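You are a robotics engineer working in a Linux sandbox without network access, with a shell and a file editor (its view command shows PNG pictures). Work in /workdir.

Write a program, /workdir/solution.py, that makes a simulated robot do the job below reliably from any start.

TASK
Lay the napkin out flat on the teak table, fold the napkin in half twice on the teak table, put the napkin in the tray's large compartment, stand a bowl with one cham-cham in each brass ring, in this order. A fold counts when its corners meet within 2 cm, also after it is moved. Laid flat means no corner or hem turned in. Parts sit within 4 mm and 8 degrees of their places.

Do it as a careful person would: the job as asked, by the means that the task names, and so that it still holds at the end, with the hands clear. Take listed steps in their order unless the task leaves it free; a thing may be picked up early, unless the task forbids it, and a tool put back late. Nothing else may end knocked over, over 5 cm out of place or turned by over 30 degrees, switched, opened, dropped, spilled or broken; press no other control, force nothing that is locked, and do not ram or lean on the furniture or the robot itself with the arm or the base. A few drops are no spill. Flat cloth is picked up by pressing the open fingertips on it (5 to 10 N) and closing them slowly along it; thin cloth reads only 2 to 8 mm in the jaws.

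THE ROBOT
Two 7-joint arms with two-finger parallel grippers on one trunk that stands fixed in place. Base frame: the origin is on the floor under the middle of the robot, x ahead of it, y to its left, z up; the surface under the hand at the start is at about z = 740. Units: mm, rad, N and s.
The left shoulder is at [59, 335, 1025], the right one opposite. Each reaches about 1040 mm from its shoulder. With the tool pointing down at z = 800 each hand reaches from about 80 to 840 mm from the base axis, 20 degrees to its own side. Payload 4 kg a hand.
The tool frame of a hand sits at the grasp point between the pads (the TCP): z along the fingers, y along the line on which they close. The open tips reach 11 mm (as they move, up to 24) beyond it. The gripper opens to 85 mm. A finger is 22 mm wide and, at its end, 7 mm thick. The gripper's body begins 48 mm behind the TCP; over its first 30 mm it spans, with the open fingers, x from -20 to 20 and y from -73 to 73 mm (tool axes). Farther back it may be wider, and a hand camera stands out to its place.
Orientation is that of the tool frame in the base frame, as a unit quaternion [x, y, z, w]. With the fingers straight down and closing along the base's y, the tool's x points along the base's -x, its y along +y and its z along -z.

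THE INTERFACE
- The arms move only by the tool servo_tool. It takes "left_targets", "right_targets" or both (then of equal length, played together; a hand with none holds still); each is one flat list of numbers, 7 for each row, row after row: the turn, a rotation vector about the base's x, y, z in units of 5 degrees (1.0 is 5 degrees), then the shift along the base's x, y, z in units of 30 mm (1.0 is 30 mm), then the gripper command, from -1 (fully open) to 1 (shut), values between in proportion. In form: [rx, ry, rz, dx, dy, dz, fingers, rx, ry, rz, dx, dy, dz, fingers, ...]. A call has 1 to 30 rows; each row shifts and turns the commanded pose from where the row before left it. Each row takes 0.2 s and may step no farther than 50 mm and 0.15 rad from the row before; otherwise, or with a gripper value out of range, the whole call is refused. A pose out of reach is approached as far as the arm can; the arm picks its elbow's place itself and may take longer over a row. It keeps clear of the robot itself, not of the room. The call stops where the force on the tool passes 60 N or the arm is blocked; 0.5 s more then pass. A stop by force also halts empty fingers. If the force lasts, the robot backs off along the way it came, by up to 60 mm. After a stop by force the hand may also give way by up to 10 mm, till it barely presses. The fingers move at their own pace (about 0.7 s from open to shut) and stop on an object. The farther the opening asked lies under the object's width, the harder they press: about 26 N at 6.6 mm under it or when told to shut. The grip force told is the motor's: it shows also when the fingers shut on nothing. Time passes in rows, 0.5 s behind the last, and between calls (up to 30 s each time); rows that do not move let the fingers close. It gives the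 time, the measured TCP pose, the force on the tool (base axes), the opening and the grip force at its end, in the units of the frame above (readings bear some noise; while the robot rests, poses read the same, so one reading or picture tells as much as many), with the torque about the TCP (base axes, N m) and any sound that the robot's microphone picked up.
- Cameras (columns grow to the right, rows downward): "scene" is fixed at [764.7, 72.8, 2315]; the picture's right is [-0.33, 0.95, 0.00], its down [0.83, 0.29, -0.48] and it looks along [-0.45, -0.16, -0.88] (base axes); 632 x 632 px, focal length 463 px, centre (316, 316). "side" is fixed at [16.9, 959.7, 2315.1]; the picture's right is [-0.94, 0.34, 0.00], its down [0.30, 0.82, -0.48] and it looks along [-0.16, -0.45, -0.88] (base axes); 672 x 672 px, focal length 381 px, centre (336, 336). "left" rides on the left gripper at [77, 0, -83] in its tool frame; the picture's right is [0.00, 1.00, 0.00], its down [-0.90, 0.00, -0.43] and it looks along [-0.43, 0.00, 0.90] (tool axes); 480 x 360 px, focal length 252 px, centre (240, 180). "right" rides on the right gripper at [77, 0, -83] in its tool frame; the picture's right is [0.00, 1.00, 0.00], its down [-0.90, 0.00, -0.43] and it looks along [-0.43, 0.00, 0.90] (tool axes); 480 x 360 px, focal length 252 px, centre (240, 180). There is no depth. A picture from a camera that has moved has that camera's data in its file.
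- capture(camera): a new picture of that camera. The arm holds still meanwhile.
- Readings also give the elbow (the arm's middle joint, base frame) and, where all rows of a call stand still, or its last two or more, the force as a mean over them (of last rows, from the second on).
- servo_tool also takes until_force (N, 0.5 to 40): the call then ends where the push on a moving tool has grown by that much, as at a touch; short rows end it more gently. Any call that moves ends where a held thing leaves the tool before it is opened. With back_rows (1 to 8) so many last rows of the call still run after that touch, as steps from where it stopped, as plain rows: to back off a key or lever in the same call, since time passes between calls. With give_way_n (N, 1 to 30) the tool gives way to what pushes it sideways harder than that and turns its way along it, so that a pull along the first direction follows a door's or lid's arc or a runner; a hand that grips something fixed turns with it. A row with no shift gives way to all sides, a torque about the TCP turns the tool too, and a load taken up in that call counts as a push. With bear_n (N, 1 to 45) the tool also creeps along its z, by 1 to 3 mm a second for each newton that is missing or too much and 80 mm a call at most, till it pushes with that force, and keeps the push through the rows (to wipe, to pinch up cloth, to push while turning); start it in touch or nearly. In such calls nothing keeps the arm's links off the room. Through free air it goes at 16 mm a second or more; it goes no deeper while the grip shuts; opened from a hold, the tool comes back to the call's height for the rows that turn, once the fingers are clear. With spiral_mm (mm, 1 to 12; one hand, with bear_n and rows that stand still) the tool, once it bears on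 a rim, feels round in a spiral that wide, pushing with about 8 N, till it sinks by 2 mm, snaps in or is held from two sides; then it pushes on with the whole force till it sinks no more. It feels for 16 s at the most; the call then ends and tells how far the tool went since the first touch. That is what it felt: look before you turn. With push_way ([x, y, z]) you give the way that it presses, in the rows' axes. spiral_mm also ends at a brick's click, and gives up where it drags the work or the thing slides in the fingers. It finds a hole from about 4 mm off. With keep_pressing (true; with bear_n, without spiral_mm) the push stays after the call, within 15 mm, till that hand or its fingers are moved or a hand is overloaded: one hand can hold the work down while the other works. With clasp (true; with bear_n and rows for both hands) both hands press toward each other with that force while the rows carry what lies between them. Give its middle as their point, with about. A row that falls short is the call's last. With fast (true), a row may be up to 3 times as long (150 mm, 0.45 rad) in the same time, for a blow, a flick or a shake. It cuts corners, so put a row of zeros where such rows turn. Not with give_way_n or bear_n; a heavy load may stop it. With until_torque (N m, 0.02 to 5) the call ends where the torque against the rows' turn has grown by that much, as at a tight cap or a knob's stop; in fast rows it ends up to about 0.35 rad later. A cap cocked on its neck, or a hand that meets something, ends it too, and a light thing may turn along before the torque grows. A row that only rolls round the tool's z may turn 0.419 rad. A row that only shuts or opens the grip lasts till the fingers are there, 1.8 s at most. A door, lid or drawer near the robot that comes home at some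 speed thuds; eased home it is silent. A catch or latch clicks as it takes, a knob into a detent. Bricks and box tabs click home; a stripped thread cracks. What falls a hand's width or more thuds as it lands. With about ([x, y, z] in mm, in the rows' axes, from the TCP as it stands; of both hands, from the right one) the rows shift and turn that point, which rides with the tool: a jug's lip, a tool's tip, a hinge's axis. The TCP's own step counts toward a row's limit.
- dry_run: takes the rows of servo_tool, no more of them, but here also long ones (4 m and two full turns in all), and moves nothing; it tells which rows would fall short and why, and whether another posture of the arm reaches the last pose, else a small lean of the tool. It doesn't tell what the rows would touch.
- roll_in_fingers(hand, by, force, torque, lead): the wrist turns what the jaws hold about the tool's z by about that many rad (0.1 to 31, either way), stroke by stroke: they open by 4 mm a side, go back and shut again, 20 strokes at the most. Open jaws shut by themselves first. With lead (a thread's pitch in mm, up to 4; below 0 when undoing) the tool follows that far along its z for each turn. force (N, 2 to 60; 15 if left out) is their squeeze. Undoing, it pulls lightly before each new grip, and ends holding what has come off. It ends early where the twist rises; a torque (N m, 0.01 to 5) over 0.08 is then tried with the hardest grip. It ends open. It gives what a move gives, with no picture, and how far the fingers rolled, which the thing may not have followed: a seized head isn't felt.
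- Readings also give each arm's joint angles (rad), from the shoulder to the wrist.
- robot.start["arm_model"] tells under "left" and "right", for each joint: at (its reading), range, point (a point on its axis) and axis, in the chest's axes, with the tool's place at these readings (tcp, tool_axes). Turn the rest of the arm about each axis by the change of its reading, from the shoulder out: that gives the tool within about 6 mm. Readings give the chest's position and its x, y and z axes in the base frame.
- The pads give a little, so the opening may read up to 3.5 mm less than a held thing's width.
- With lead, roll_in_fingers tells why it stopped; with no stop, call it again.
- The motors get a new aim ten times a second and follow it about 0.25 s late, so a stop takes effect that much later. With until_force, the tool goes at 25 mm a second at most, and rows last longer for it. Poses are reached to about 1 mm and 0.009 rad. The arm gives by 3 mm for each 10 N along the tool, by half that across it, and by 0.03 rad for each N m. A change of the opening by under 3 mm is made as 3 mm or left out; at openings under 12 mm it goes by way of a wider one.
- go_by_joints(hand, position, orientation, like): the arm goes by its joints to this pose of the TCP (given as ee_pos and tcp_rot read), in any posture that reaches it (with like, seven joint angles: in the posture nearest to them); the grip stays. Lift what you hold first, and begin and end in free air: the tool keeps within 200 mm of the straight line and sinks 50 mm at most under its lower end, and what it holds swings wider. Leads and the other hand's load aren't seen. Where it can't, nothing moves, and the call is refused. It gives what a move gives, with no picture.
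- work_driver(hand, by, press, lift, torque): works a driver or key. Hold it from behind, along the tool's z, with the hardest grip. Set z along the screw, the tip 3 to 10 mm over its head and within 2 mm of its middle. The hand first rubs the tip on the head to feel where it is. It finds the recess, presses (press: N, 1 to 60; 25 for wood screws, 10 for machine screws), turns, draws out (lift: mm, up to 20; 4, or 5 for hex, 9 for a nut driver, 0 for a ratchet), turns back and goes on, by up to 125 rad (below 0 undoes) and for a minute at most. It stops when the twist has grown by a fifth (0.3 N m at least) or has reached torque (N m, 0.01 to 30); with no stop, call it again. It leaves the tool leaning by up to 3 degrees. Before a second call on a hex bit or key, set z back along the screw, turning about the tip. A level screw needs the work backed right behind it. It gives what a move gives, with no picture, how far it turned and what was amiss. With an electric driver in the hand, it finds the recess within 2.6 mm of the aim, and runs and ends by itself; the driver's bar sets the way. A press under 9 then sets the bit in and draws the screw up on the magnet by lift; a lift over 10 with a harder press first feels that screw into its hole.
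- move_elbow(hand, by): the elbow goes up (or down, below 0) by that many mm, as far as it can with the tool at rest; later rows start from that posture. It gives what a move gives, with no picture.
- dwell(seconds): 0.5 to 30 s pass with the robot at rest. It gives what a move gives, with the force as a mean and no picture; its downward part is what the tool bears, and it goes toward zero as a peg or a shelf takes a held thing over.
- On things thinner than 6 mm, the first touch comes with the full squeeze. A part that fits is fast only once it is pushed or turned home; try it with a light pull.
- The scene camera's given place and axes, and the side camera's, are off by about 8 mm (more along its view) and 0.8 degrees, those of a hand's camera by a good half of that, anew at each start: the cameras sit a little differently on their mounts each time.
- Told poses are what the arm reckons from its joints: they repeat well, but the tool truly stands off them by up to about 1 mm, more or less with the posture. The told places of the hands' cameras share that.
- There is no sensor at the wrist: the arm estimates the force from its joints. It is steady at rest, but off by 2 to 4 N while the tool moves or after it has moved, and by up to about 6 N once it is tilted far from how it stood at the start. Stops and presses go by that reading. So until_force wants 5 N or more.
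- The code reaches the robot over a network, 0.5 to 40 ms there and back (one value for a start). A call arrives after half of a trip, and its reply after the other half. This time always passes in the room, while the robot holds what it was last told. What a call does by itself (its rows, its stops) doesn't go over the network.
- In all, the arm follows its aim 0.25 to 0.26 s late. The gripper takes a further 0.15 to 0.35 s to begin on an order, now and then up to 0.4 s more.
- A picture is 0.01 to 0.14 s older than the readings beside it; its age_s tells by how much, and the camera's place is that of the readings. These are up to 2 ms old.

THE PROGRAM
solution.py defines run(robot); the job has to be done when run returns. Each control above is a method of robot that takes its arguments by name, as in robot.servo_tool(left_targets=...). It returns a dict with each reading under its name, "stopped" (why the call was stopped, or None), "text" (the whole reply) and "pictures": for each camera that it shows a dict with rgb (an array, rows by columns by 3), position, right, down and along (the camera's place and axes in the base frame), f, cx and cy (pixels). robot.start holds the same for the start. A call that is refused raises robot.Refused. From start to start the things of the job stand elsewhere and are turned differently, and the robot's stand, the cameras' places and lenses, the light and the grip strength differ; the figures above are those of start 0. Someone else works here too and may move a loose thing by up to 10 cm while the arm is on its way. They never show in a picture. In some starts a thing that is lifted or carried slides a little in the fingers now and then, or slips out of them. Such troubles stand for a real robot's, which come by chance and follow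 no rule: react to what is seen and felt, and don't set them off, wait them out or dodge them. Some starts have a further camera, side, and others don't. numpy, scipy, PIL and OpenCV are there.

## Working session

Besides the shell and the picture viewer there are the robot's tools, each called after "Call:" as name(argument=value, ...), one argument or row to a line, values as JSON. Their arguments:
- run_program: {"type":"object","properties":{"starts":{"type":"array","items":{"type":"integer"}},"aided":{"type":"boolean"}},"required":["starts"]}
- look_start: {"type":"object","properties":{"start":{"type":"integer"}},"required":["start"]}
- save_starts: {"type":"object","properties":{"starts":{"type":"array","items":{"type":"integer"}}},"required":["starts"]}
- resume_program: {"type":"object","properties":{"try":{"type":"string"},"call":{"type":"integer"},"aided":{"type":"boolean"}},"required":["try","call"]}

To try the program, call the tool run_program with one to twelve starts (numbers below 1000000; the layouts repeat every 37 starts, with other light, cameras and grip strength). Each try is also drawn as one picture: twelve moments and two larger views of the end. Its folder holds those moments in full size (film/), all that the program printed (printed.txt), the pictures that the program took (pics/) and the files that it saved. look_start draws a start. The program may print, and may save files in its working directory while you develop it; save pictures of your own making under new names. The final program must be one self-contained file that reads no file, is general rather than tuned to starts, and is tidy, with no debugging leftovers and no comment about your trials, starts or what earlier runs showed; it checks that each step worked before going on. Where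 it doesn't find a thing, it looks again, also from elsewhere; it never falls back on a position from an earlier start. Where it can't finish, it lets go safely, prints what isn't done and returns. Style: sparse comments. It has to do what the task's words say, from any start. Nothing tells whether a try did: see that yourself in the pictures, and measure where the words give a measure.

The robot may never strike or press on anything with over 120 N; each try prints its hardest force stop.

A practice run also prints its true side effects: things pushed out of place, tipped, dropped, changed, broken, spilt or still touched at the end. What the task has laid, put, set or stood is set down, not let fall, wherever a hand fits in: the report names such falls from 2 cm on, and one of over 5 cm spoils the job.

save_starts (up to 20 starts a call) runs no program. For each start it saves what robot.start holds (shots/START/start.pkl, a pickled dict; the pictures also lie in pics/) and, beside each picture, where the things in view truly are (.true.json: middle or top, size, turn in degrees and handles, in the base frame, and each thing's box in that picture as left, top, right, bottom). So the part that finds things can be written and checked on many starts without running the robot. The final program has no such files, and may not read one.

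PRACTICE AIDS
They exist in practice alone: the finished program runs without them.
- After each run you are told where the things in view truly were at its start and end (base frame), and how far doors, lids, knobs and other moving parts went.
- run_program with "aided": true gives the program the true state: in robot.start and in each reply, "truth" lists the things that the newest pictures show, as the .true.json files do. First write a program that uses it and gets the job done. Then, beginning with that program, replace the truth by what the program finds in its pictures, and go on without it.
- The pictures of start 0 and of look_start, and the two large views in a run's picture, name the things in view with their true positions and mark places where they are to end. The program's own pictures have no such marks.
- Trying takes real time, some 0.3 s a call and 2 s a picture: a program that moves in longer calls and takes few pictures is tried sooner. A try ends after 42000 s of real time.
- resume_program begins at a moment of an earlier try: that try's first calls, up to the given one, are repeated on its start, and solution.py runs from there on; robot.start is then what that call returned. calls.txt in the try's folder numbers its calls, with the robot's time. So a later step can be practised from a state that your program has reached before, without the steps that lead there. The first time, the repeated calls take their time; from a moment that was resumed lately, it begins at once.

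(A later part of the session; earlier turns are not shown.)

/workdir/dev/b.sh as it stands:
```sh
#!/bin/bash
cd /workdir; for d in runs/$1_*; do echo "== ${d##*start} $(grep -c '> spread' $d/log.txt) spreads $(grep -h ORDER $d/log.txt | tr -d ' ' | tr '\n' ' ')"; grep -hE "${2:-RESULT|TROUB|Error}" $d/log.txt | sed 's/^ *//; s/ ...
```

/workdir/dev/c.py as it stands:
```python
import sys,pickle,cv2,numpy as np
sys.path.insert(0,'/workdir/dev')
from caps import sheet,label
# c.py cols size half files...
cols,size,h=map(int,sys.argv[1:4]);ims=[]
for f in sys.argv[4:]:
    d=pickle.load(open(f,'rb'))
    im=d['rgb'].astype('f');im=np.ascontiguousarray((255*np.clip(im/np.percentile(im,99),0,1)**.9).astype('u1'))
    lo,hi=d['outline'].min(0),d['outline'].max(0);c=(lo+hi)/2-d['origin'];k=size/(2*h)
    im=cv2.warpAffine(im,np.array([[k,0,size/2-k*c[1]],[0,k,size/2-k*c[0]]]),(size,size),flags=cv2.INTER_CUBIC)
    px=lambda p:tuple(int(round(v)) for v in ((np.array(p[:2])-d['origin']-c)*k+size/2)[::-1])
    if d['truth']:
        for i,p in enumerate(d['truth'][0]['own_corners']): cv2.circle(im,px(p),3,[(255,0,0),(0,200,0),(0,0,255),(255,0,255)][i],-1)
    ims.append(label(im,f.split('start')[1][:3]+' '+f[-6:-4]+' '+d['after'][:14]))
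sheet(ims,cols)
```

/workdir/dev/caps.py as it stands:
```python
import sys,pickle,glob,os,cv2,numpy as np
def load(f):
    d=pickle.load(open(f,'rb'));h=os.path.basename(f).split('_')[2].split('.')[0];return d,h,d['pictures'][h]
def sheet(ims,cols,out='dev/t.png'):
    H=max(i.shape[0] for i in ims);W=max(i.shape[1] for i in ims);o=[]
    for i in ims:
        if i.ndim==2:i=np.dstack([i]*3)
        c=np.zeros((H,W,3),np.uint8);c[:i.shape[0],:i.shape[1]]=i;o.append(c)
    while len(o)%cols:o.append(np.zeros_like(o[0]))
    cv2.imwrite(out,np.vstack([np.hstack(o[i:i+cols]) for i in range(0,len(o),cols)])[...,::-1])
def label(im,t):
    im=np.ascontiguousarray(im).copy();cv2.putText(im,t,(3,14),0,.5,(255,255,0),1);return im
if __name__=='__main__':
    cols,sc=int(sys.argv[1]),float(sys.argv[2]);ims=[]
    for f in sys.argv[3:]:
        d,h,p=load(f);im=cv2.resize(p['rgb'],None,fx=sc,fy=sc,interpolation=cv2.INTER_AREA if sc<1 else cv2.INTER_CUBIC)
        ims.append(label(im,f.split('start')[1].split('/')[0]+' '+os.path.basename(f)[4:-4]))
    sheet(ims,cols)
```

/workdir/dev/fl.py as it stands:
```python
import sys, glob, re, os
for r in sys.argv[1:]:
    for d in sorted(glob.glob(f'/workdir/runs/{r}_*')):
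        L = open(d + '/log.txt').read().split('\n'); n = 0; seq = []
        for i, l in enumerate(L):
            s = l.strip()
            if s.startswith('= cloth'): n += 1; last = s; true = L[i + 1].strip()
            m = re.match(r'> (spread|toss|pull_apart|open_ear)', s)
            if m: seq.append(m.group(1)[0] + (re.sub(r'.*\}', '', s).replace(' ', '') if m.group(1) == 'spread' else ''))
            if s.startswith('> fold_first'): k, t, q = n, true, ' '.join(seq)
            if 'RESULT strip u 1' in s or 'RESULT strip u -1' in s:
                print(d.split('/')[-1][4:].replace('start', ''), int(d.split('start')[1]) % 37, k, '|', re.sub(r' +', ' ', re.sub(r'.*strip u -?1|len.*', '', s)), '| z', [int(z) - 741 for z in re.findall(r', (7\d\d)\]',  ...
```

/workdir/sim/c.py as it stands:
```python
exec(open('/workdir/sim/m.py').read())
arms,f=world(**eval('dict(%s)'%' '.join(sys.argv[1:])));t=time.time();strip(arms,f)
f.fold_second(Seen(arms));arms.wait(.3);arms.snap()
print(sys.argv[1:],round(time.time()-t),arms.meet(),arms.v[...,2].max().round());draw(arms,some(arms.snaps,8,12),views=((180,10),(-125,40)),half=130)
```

```bash
cd /workdir; python3 dev/fl.py 124; dev/b.sh 124 'RESULT (strip|second|align|smooth|stow|centre)|STAGE stow|TROUB' 16 | sed 's/skew.*//; s/ rect.*Av/ Av/'
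```

```text
1074 1 15 |  B-A [ 0 -5 3] C-D [ 3 -10 12]  | z [12, 2, 3, 7] 0.97 753 [305, 311, 310, 300, 434, 433] | p s01 s01 s901 s01 s01 s90-1 o o s01 s01 s-901 o s01
1079 6 5 |  B-A [1 3 1] C-D [9 4 3]  | z [0, 0, 0, 0] 1.0 746 [309, 312, 315, 315, 448, 436] | p s01 o s01left
1086 13 3 |  B-A [10 10 0] C-D [ 4 12 1]  | z [0, 0, 0, 0] 0.99 748 [305, 313, 314, 312, 446, 434] | p s01
1089 16 9 |  B-A [4 2 2] C-D [36 12 3]  | z [4, 1, 2, 0] 0.97 748 [310, 313, 302, 307, 443, 429] | p s901 s901 o s01 o o s-90-1
1094 21 5 |  B-A [ 2 -9 1] C-D [ 4 -10 -2]  | z [0, 1, 0, 0] 0.97 750 [312, 306, 309, 312, 446, 431] | p s01 s-901 s01
1096 23 13 |  B-A [-2 -3 0] C-D [ 5 -14 12]  | z [0, 8, 0, 0] 0.99 749 [305, 312, 317, 311, 442, 438] | p s01 s01 s901 s01 s01 o o s01 o s90-1 o
1098 25 3 |  B-A [7 9 1] C-D [ 5 10 1]  | z [0, 1, 0, 0] 0.97 752 [309, 312, 314, 304, 446, 431] | p s01
1102 29 3 |  B-A [11 12 0] C-D [ 5 14 1]  | z [0, 0, 0, 0] 0.97 746 [306, 312, 314, 314, 447, 434] | p s01
1107 34 3 |  B-A [5 8 1] C-D [ 5 12 1]  | z [0, 1, 0, 0] 0.97 746 [304, 312, 315, 317, 449, 433] | p s01
1123 13 3 |  B-A [ 8 10 0] C-D [ 4 12 1]  | z [0, 0, 0, 0] 0.99 749 [304, 313, 314, 313, 447, 432] | p s01
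1132 22 16 |  B-A [1 4 0] C-D [23 8 4]  | z [0, 12, 2, 0] 0.97 755 [298, 307, 311, 307, 441, 424] | p s01 s-901 s01 o p s01 o s01right o s0-1 s901 o
== 1074 10 spreads ORDER[1,2,3,0]shear-2 ORDER[1,2,3,0]shear-3 
TROUBLE a hand fell short
TROUBLE a hand fell short
strip u 0 B-A [-14 -311 1] C-D [-8 -300 -5] len 310 305 rect [318 319] 
strip u -1 B-A [0 -5 3] C-D [3 -10 12] len 308 313 rect [163 324] 
second max 42 A [-3 -7] B [-1 34] D [-4 4] z [11 5 3 1] short [2 28] Av 146
align max 41 A [-3 -6] B [-2 34] D [-3 5] z [11 5 3 1] short [0 32] Av 142
smooth max 34 A [-3 6] B [-2 34] D [-3 5] z [12 5 3 1] short [1 15] Av 160
smooth max 34 A [-6 18] B [-2 34] D [-2 4] z [7 3 2 1] short [3 4] Av 170
 stow held max 33 A [-3 19] B [-4 33] D [-3 4] z [4 1 1 1] C [722 -3] w [70.5, 11.6]
stow max 26 A [-2 2] B [-3 24] D [-2 6] z [14 21 11 5] short [5 15] Av 153 off [-4 13]
smooth max 25 A [-2 1] B [-3 25] D [-2 4] z [10 7 9 5] short [4 16] Av 154
smooth max 25 A [-3 4] B [-3 25] D [-3 5] z [10 7 9 5] short [4 15] Av 155
smooth max 25 A [-6 12] B [-3 25] D [-2 4] z [11 7 8 5] short [7 7] Av 159
centre max 25 A [-6 12] B [-2 25] D [-3 5] z [11 7 8 5] short [8 5] Av 159 off [3 -5]
== 1079 2 spreads ORDER[2,3,0,1]shear-11 
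strip u -1 B-A [1 3 1] C-D [9 4 3] len 316 315 rect [159 325] 
second max 29 A [6 -24] B [4 -29] D [-5 -16] z [14 5 3 1] short [0 11] Av 159
align max 28 A [6 -23] B [4 -28] D [-4 -15] z [14 5 3 1] short [0 14] Av 156
smooth max 28 A [1 -9] B [2 -27] D [-6 -14] z [9 6 3 1] short [0 3] Av 154
 stow held max 29 A [1 -11] B [4 -28] D [-4 -15] z [9 5 0 0] C [642 -123] w [69.4, 7.0]
stow max 29 A [2 -7] B [3 -29] D [-8 -3] z [13 11 9 7] short [0 4] Av 149 off [-2 -3]
centre max 29 A [1 -7] B [3 -29] D [-9 -4] z [13 12 9 7] short [0 5] Av 148 off [3 1]
== 1086 1 spreads ORDER[2,3,0,1]shear-16 
strip u -1 B-A [10 10 0] C-D [4 12 1] len 315 313 rect [169 325] 
second max 23 A [10 -10] B [14 -4] D [-5 -6] z [13 14 2 1] short [0 12] Av 137
align max 24 A [9 -10] B [14 -4] D [-6 -7] z [13 14 2 1] short [0 12] Av 137
smooth max 27 A [4 15] B [11 15] D [-5 -7] z [2 1 2 1] short [4 0] Av 166
 stow held max 27 A [4 15] B [10 15] D [-5 -7] z [2 1 0 0] C [705 307] w [70.8, 6.0]
stow max 24 A [13 1] B [12 14] D [-7 -1] z [6 5 5 4] short [0 10] Av 153 off [1 -1]
centre max 24 A [13 1] B [11 14] D [-7 -2] z [6 5 5 4] short [0 11] Av 153 off [2 -5]
== 1089 4 spreads ORDER[2,1,0,3]shear-21 
strip u -1 B-A [4 2 2] C-D [36 12 3] len 310 303 rect [155 322] 
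second max 36 A [-6 0] B [-2 4] D [-35 -9] z [10 9 1 2] short [6 0] Av 163
align max 36 A [-6 -1] B [-2 4] D [-34 -10] z [10 10 1 2] short [2 1] Av 157
smooth max 37 A [-6 0] B [-2 4] D [-35 -11] z [10 9 1 2] short [4 0] Av 157
 stow held max 36 A [-6 -1] B [-2 4] D [-32 -16] z [3 3 1 1] C [709 26] w [70.4, 7.7]
stow max 40 A [7 -16] B [-2 -1] D [-32 -4] z [19 32 27 16] short [0 13] Av 134 off [0 9]
smooth max 40 A [7 -16] B [-2 -1] D [-31 -4] z [19 32 27 17] short [0 11] Av 137
centre max 40 A [7 -15] B [-2 0] D [-31 -4] z [19 32 27 17] short [0 10] Av 136 off [0 0]
== 1094 6 spreads ORDER[3,0,1,2]shear22 ORDER[3,0,1,2]shear1 
strip u -1 B-A [2 -9 1] C-D [4 -10 -2] len 312 313 rect [164 325] 
second max 56 A [-4 -4] B [-3 -47] D [-3 9] z [8 5 4 4] short [0 15] Av 143
align max 56 A [-4 -4] B [-4 -47] D [-2 9] z [7 5 4 4] short [0 20] Av 138
smooth max 47 A [0 3] B [-5 -38] D [-2 9] z [6 6 3 5] short [0 8] Av 146
smooth max 48 A [0 3] B [-4 -40] D [-3 8] z [5 6 3 5] short [0 7] Av 147
 stow held max 50 A [0 4] B [-6 -41] D [-3 8] z [1 11 1 1] C [559 -243] w [70.1, 2.6]
stow max 56 A [3 -17] B [-6 -47] D [-3 9] z [9 8 8 8] short [0 38] Av 123 off [3 7]
smooth max 55 A [5 -13] B [-6 -47] D [-2 8] z [8 8 8 8] short [0 31] Av 128
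smooth max 56 A [4 -9] B [-6 -47] D [-2 9] z [10 8 8 8] short [0 26] Av 132
smooth max 55 A [3 -7] B [-7 -47] D [-3 8] z [10 8 8 8] short [0 28] Av 130
smooth max 55 A [3 -6] B [-7 -47] D [-2 9] z [10 8 8 8] short [0 22] Av 137
smooth max 54 A [3 -4] B [-7 -46] D [-2 8] z [10 8 8 8] short [0 22] Av 136
smooth max 54 A [1 -4] B [-8 -45] D [-2 9] z [10 8 8 8] short [0 22] Av 136
centre max 55 A [2 -4] B [-7 -46] D [-2 9] z [11 8 8 8] short [2 22] Av 135 off [3 1]
strip u -1 B-A [1 -2 0] C-D [8 -3 0] len 313 314 rect [163 324] 
second max 24 A [-13 -16] B [-3 -2] D [-8 0] z [15 11 3 1] short [0 8] Av 149
== 1095 15 spreads 
== 1096 7 spreads ORDER[3,0,1,2]shear0 
strip u 1 B-A [-2 -3 0] C-D [5 -14 12] len 307 318 rect [159 325] 
second max 28 A [4 -10] B [-7 5] D [-3 14] z [13 23 15 1] short [0 24] Av 139
align max 29 A [4 -11] B [-7 5] D [-4 14] z [13 22 14 1] short [0 25] Av 136
smooth max 24 A [0 -2] B [-6 6] D [-3 14] z [19 20 14 1] short [0 13] Av 147
smooth max 23 A [-1 0] B [-5 6] D [-3 13] z [20 20 14 1] short [1 11] Av 149
smooth max 23 A [-2 0] B [-6 6] D [-4 14] z [20 20 14 1] short [2 11] Av 149
 stow held max 12 A [-5 -2] B [-5 7] D [-7 8] z [5 4 5 0] C [566 231] w [69.5, 10.9]
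stow max 22 A [1 -9] B [-2 5] D [-4 10] z [17 18 16 7] short [0 20] Av 140 off [-5 10]
smooth max 19 A [-1 -5] B [-1 5] D [-3 10] z [18 18 16 7] short [0 16] Av 146
smooth max 15 A [0 -5] B [-2 4] D [-1 3] z [19 21 16 7] short [0 13] Av 145
smooth max 17 A [0 -4] B [-2 5] D [-2 8] z [18 18 16 7] short [0 14] Av 147
smooth max 17 A [-1 -5] B [-2 5] D [-3 7] z [19 18 16 7] short [0 15] Av 145
smooth max 17 A [-1 -5] B [-3 5] D [-3 7] z [18 18 16 7] short [0 14] Av 145
centre max 17 A [0 -5] B [-2 5] D [-3 8] z [18 18 16 7] short [0 15] Av 144 off [-4 0]
== 1098 1 spreads ORDER[2,3,0,1]shear-10 
strip u -1 B-A [7 9 1] C-D [5 10 1] len 314 313 rect [158 326] 
second max 35 A [19 -27] B [6 -3] D [-12 -10] z [3 3 1 1] short [0 22] Av 145
align max 34 A [16 -28] B [5 -4] D [-12 -10] z [3 3 1 1] short [0 24] Av 139
smooth max 20 A [9 -10] B [6 -3] D [-11 -10] z [4 2 1 1] short [0 7] Av 155
 stow held max 20 A [8 -10] B [6 -3] D [-12 -10] z [2 1 0 0] C [501 -28] w [70.0, 10.4]
stow max 36 A [15 -25] B [6 -3] D [-12 -3] z [7 7 5 5] short [0 22] Av 138 off [-2 11]
smooth max 32 A [13 -21] B [6 -3] D [-12 -3] z [8 7 5 5] short [0 18] Av 140
smooth max 29 A [9 -15] B [5 -1] D [-13 2] z [13 5 5 5] short [0 11] Av 143
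centre max 28 A [9 -16] B [4 0] D [-14 0] z [8 5 5 5] short [0 16] Av 140 off [0 2]
== 1102 1 spreads ORDER[2,3,0,1]shear-6 
strip u -1 B-A [11 12 0] C-D [5 14 1] len 314 312 rect [158 331] 
second max 17 A [-2 -14] B [1 -5] D [-3 -13] z [12 7 2 1] short [3 6] Av 162
align max 17 A [-3 -14] B [1 -6] D [-3 -13] z [12 7 2 1] short [0 8] Av 157
smooth max 15 A [-3 -12] B [1 -5] D [-4 -13] z [10 7 2 1] short [2 4] Av 160
 stow held max 13 A [-2 -10] B [2 -4] D [-2 -13] z [2 1 0 0] C [699 35] w [69.7, 10.5]
stow max 29 A [-2 -24] B [-3 -6] D [-4 4] z [11 10 6 5] short [0 28] Av 135 off [6 12]
smooth max 26 A [-1 -20] B [-2 -5] D [-4 5] z [11 10 6 5] short [0 23] Av 139
smooth max 22 A [-1 -17] B [-2 -5] D [-3 5] z [10 9 6 5] short [0 20] Av 141
smooth max 22 A [-2 -17] B [-2 -6] D [-4 4] z [10 9 6 5] short [0 20] Av 141
smooth max 20 A [-3 -15] B [-2 -6] D [-4 4] z [10 9 6 5] short [0 18] Av 142
smooth max 16 A [-5 -14] B [-3 -4] D [-3 1] z [10 9 5 5] short [0 17] Av 142
smooth max 17 A [-4 -14] B [-2 -5] D [-4 2] z [10 9 6 5] short [0 16] Av 143
== 1107 1 spreads ORDER[2,3,0,1]shear-12 
strip u -1 B-A [5 8 1] C-D [5 12 1] len 316 312 rect [155 330] 
second max 22 A [3 -17] B [-4 0] D [-4 -13] z [14 7 1 1] short [0 10] Av 159
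align max 21 A [1 -17] B [-4 0] D [-4 -13] z [14 7 1 1] short [0 12] Av 152
smooth max 18 A [-1 -14] B [-4 1] D [-5 -13] z [13 6 2 1] short [0 10] Av 151
smooth max 18 A [-2 -14] B [-4 1] D [-5 -13] z [13 6 2 1] short [0 10] Av 150
smooth max 17 A [-2 -13] B [-4 0] D [-4 -14] z [13 6 2 1] short [0 9] Av 151
 stow held max 13 A [-2 -12] B [-4 0] D [-4 -13] z [2 1 0 0] C [551 36] w [69.9, 4.1]
stow max 22 A [0 -21] B [-5 -1] D [-3 -7] z [14 10 6 5] short [0 18] Av 139 off [3 7]
smooth max 18 A [-3 -17] B [-7 -1] D [-4 -5] z [13 17 6 5] short [2 12] Av 143
centre max 20 A [-3 -18] B [-7 1] D [-5 -5] z [11 11 6 5] short [0 16] Av 142 off [3 1]
== 1123 1 spreads ORDER[2,3,0,1]shear-12 
strip u -1 B-A [8 10 0] C-D [4 12 1] len 315 313 rect [163 328] 
second max 12 A [-1 -6] B [-2 2] D [-3 -10] z [2 1 1 1] short [0 0] Av 163
align max 12 A [1 -7] B [-1 2] D [-3 -10] z [2 1 1 1] short [0 3] Av 165
smooth max 12 A [-3 2] B [-1 1] D [-4 -10] z [1 1 1 1] short [0 0] Av 164
 stow held max 13 A [-3 2] B [-1 1] D [-4 -11] z [1 1 0 0] C [717 311] w [70.5, 2.3]
stow max 19 A [-3 -6] B [-4 -1] D [-5 13] z [7 7 6 6] short [1 15] Av 149 off [-6 2]
smooth max 20 A [-2 -7] B [-4 -1] D [-6 13] z [7 7 6 6] short [0 17] Av 147
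smooth max 20 A [-2 -7] B [-4 -1] D [-6 13] z [7 7 6 6] short [0 16] Av 148
smooth max 19 A [-3 -6] B [-4 0] D [-6 13] z [7 7 6 6] short [0 17] Av 148
smooth max 17 A [-2 -4] B [-4 0] D [-6 13] z [7 6 6 6] short [0 15] Av 148
smooth max 19 A [-2 -6] B [-4 0] D [-6 13] z [7 6 6 6] short [0 15] Av 149
== 1132 10 spreads ORDER[3,2,1,0]shear10 ORDER[2,3,0,1]shear11 
TROUBLE a hand fell short
TROUBLE a hand fell short
strip u 0 B-A [-27 -310 2] C-D [-26 -297 12] len 307 307 rect [316 316] 
strip u 1 B-A [1 4 0] C-D [23 8 4] len 309 306 rect [158 323] 
second max 34 A [-1 -26] B [-4 7] D [-18 -5] z [10 13 5 1] short [0 21] Av 150
align max 34 A [0 -27] B [-5 6] D [-18 -5] z [9 14 5 1] short [0 22] Av 144
smooth max 32 A [-4 -26] B [-5 6] D [-19 -6] z [9 14 5 1] short [2 16] Av 149
smooth max 30 A [-4 -24] B [-4 6] D [-18 -6] z [9 14 5 1] short [4 15] Av 150
smooth max 30 A [-5 -23] B [-5 6] D [-18 -6] z [9 14 5 1] short [3 14] Av 150
smooth max 27 A [-6 -21] B [-5 5] D [-18 -5] z [10 14 5 1] short [3 13] Av 151
TROUBLE a place is out of the left hand's reach
stow max 27 A [-6 -21] B [-5 5] D [-18 -5] z [10 14 5 1] short [3 14] Av 150 off [-6 263]
TROUBLE a place is out of the left hand's reach
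stow max 27 A [-6 -21] B [-5 5] D [-18 -5] z [10 14 5 1] short [4 13] Av 150 off [-6 263]
TROUBLE a place is out of the left hand's reach
stow max 27 A [-6 -21] B [-5 5] D [-18 -5] z [10 14 5 1] short [3 14] Av 150 off [-6 263]
```

```bash
cd /workdir; ls -l --time-style=full-iso runs/124_*/log.txt | awk '{print $7, $9}' | cut -c1-8,19-; R=runs; python3 dev/c.py 8 240 200 $(for s in 1074 1095 1096 1132; do ls $R/124_start$s/cloth_0[2-9].pkl; done); for s in 1074 1095 1096 1132; do echo $s; grep -h '= cloth' $R/124_start$s/log.txt | sed -n 3,7p | sed 's/ *= cloth//; s/quad.*\]\] \[/[/; s/\[[-0-9]*, [-0-9]*\], //g' | cut -c1-170; done
```

```text
04:06:15 runs/124_start1074/log.txt
03:48:27 runs/124_start1079/log.txt
03:45:11 runs/124_start1086/log.txt
03:52:35 runs/124_start1089/log.txt
04:18:27 runs/124_start1094/log.txt
04:10:15 runs/124_start1095/log.txt
04:01:16 runs/124_start1096/log.txt
03:46:42 runs/124_start1098/log.txt
03:47:40 runs/124_start1102/log.txt
03:46:50 runs/124_start1107/log.txt
03:47:50 runs/124_start1123/log.txt
04:07:08 runs/124_start1132/log.txt
1074
 [565.5 -11.4] area 0.806 True flat False rect [299.1 316.7] [(0.89, 0.83), (0.97, 0.75), (0.93, 0.18), (0.68, 0.33)]
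 [587.2 -28.4] area 0.836 True flat False rect [277.9 327.9] [(0.7, 0.78), (0.91, 0.78), (0.81, 0.33), (0.9, 0.62), (0.76, 0.84)]
 [580.5   3.6] area 0.822 True flat False rect [276.6 318.4] [(0.86, 0.15), (0.92, 0.82), (0.96, 0.34), (0.98, 0.82), (0.69, 0.57)]
 [546.4  -4.5] area 0.799 True flat False rect [268.5 324.7] [(0.89, 0.08), (0.36, 0.32), (0.37, 0.12), (0.98, 0.85), (0.74, 0.38)]
 [547.8  23.2] area 0.791 True flat False rect [281.2 319.4] [(0.82, 0.19), (0.23, -0.07), (0.79, 0.76), (0.99, 0.83), (0.46, 0.33), (0.51, 0.22)]
1095
 [ 621.6 -170.9] area 0.924 True flat False rect [302.5 313.7] [(0.98, 0.86), (0.98, 0.79), (0.85, 0.81), (0.53, 0.24)]
 [ 617.2 -169.4] area 0.990 True flat False rect [316.1 318.7] [(0.99, 0.89), (0.64, 0.23), (0.46, 0.21), (0.34, 0.01), (0.67, -0.23), (0.95, 0.84)]
 [ 618.8 -163.8] area 0.975 True flat False rect [311.2 317.5] [(0.97, 0.89), (0.67, 0.27), (0.97, 0.8), (0.65, 0.18)]
 [ 626.2 -161.8] area 1.034 True flat False rect [320.1 320.6] [(0.98, 0.86), (0.93, 0.7), (0.97, 0.86), (0.49, 0.35)]
 [ 627.1 -161.8] area 1.032 True flat False rect [319.6 320.1] [(0.95, 0.87), (0.54, 0.41), (0.91, 0.67), (0.96, 0.87)]
1096
 [558.3 200.1] area 0.879 True flat False rect [291.4 322.7] [(0.89, 0.41), (0.98, 0.84), (0.86, 0.86), (0.81, 0.77)]
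 [551.8 218.9] area 0.873 True flat False rect [291.9 319.9] [(0.99, 0.31), (0.95, 0.82), (0.83, 0.82), (0.83, 0.66)]
 [573.6 170.1] area 0.771 True flat False rect [270.  307.8] [(0.86, 0.58), (0.67, 0.12), (0.95, 0.82), (0.75, 0.15)]
 [565.8 195.4] area 0.910 True flat False rect [311.6 319.2] [(0.82, 0.24), (0.98, 0.83), (0.94, 0.84), (0.36, 0.33), (0.7, 0.38)]
 [569.4 185.9] area 0.981 True flat False rect [316.3 319.5] [(0.55, 0.48), (0.44, 0.15), (0.96, 0.82), (0.89, 0.82)]
1132
 [ 622.8 -159.3] area 0.846 True flat False rect [301.4 311.1] [(0.97, 0.83), (0.99, 0.74), (0.59, 0.41), (0.48, 0.34), (0.72, 0.34)]
 [ 613.4 -153. ] area 0.845 True flat False rect [303.  317.1] [(0.95, 0.84), (0.75, 0.73), (0.64, 0.28), (0.97, 0.88)]
 [ 627.1 -153.8] area 1.021 True flat False rect [319.4 320.6] [(0.94, 0.8), (0.42, 0.26), (0.48, 0.32), (0.97, 0.85), (0.96, 0.83)]
 [ 662.9 -197.5] area 0.804 True flat False rect [300.8 301.2] [(0.81, 0.66), (0.71, 0.42), (0.34, 0.28), (0.97, 0.64), (0.9, 0.84)]
 [ 646.3 -167.5] area 0.873 True flat False rect [309.5 311.1] [(0.95, 0.69), (0.7, 0.36), (0.3, 0.21), (0.98, 0.83), (0.91, 0.84)]
```

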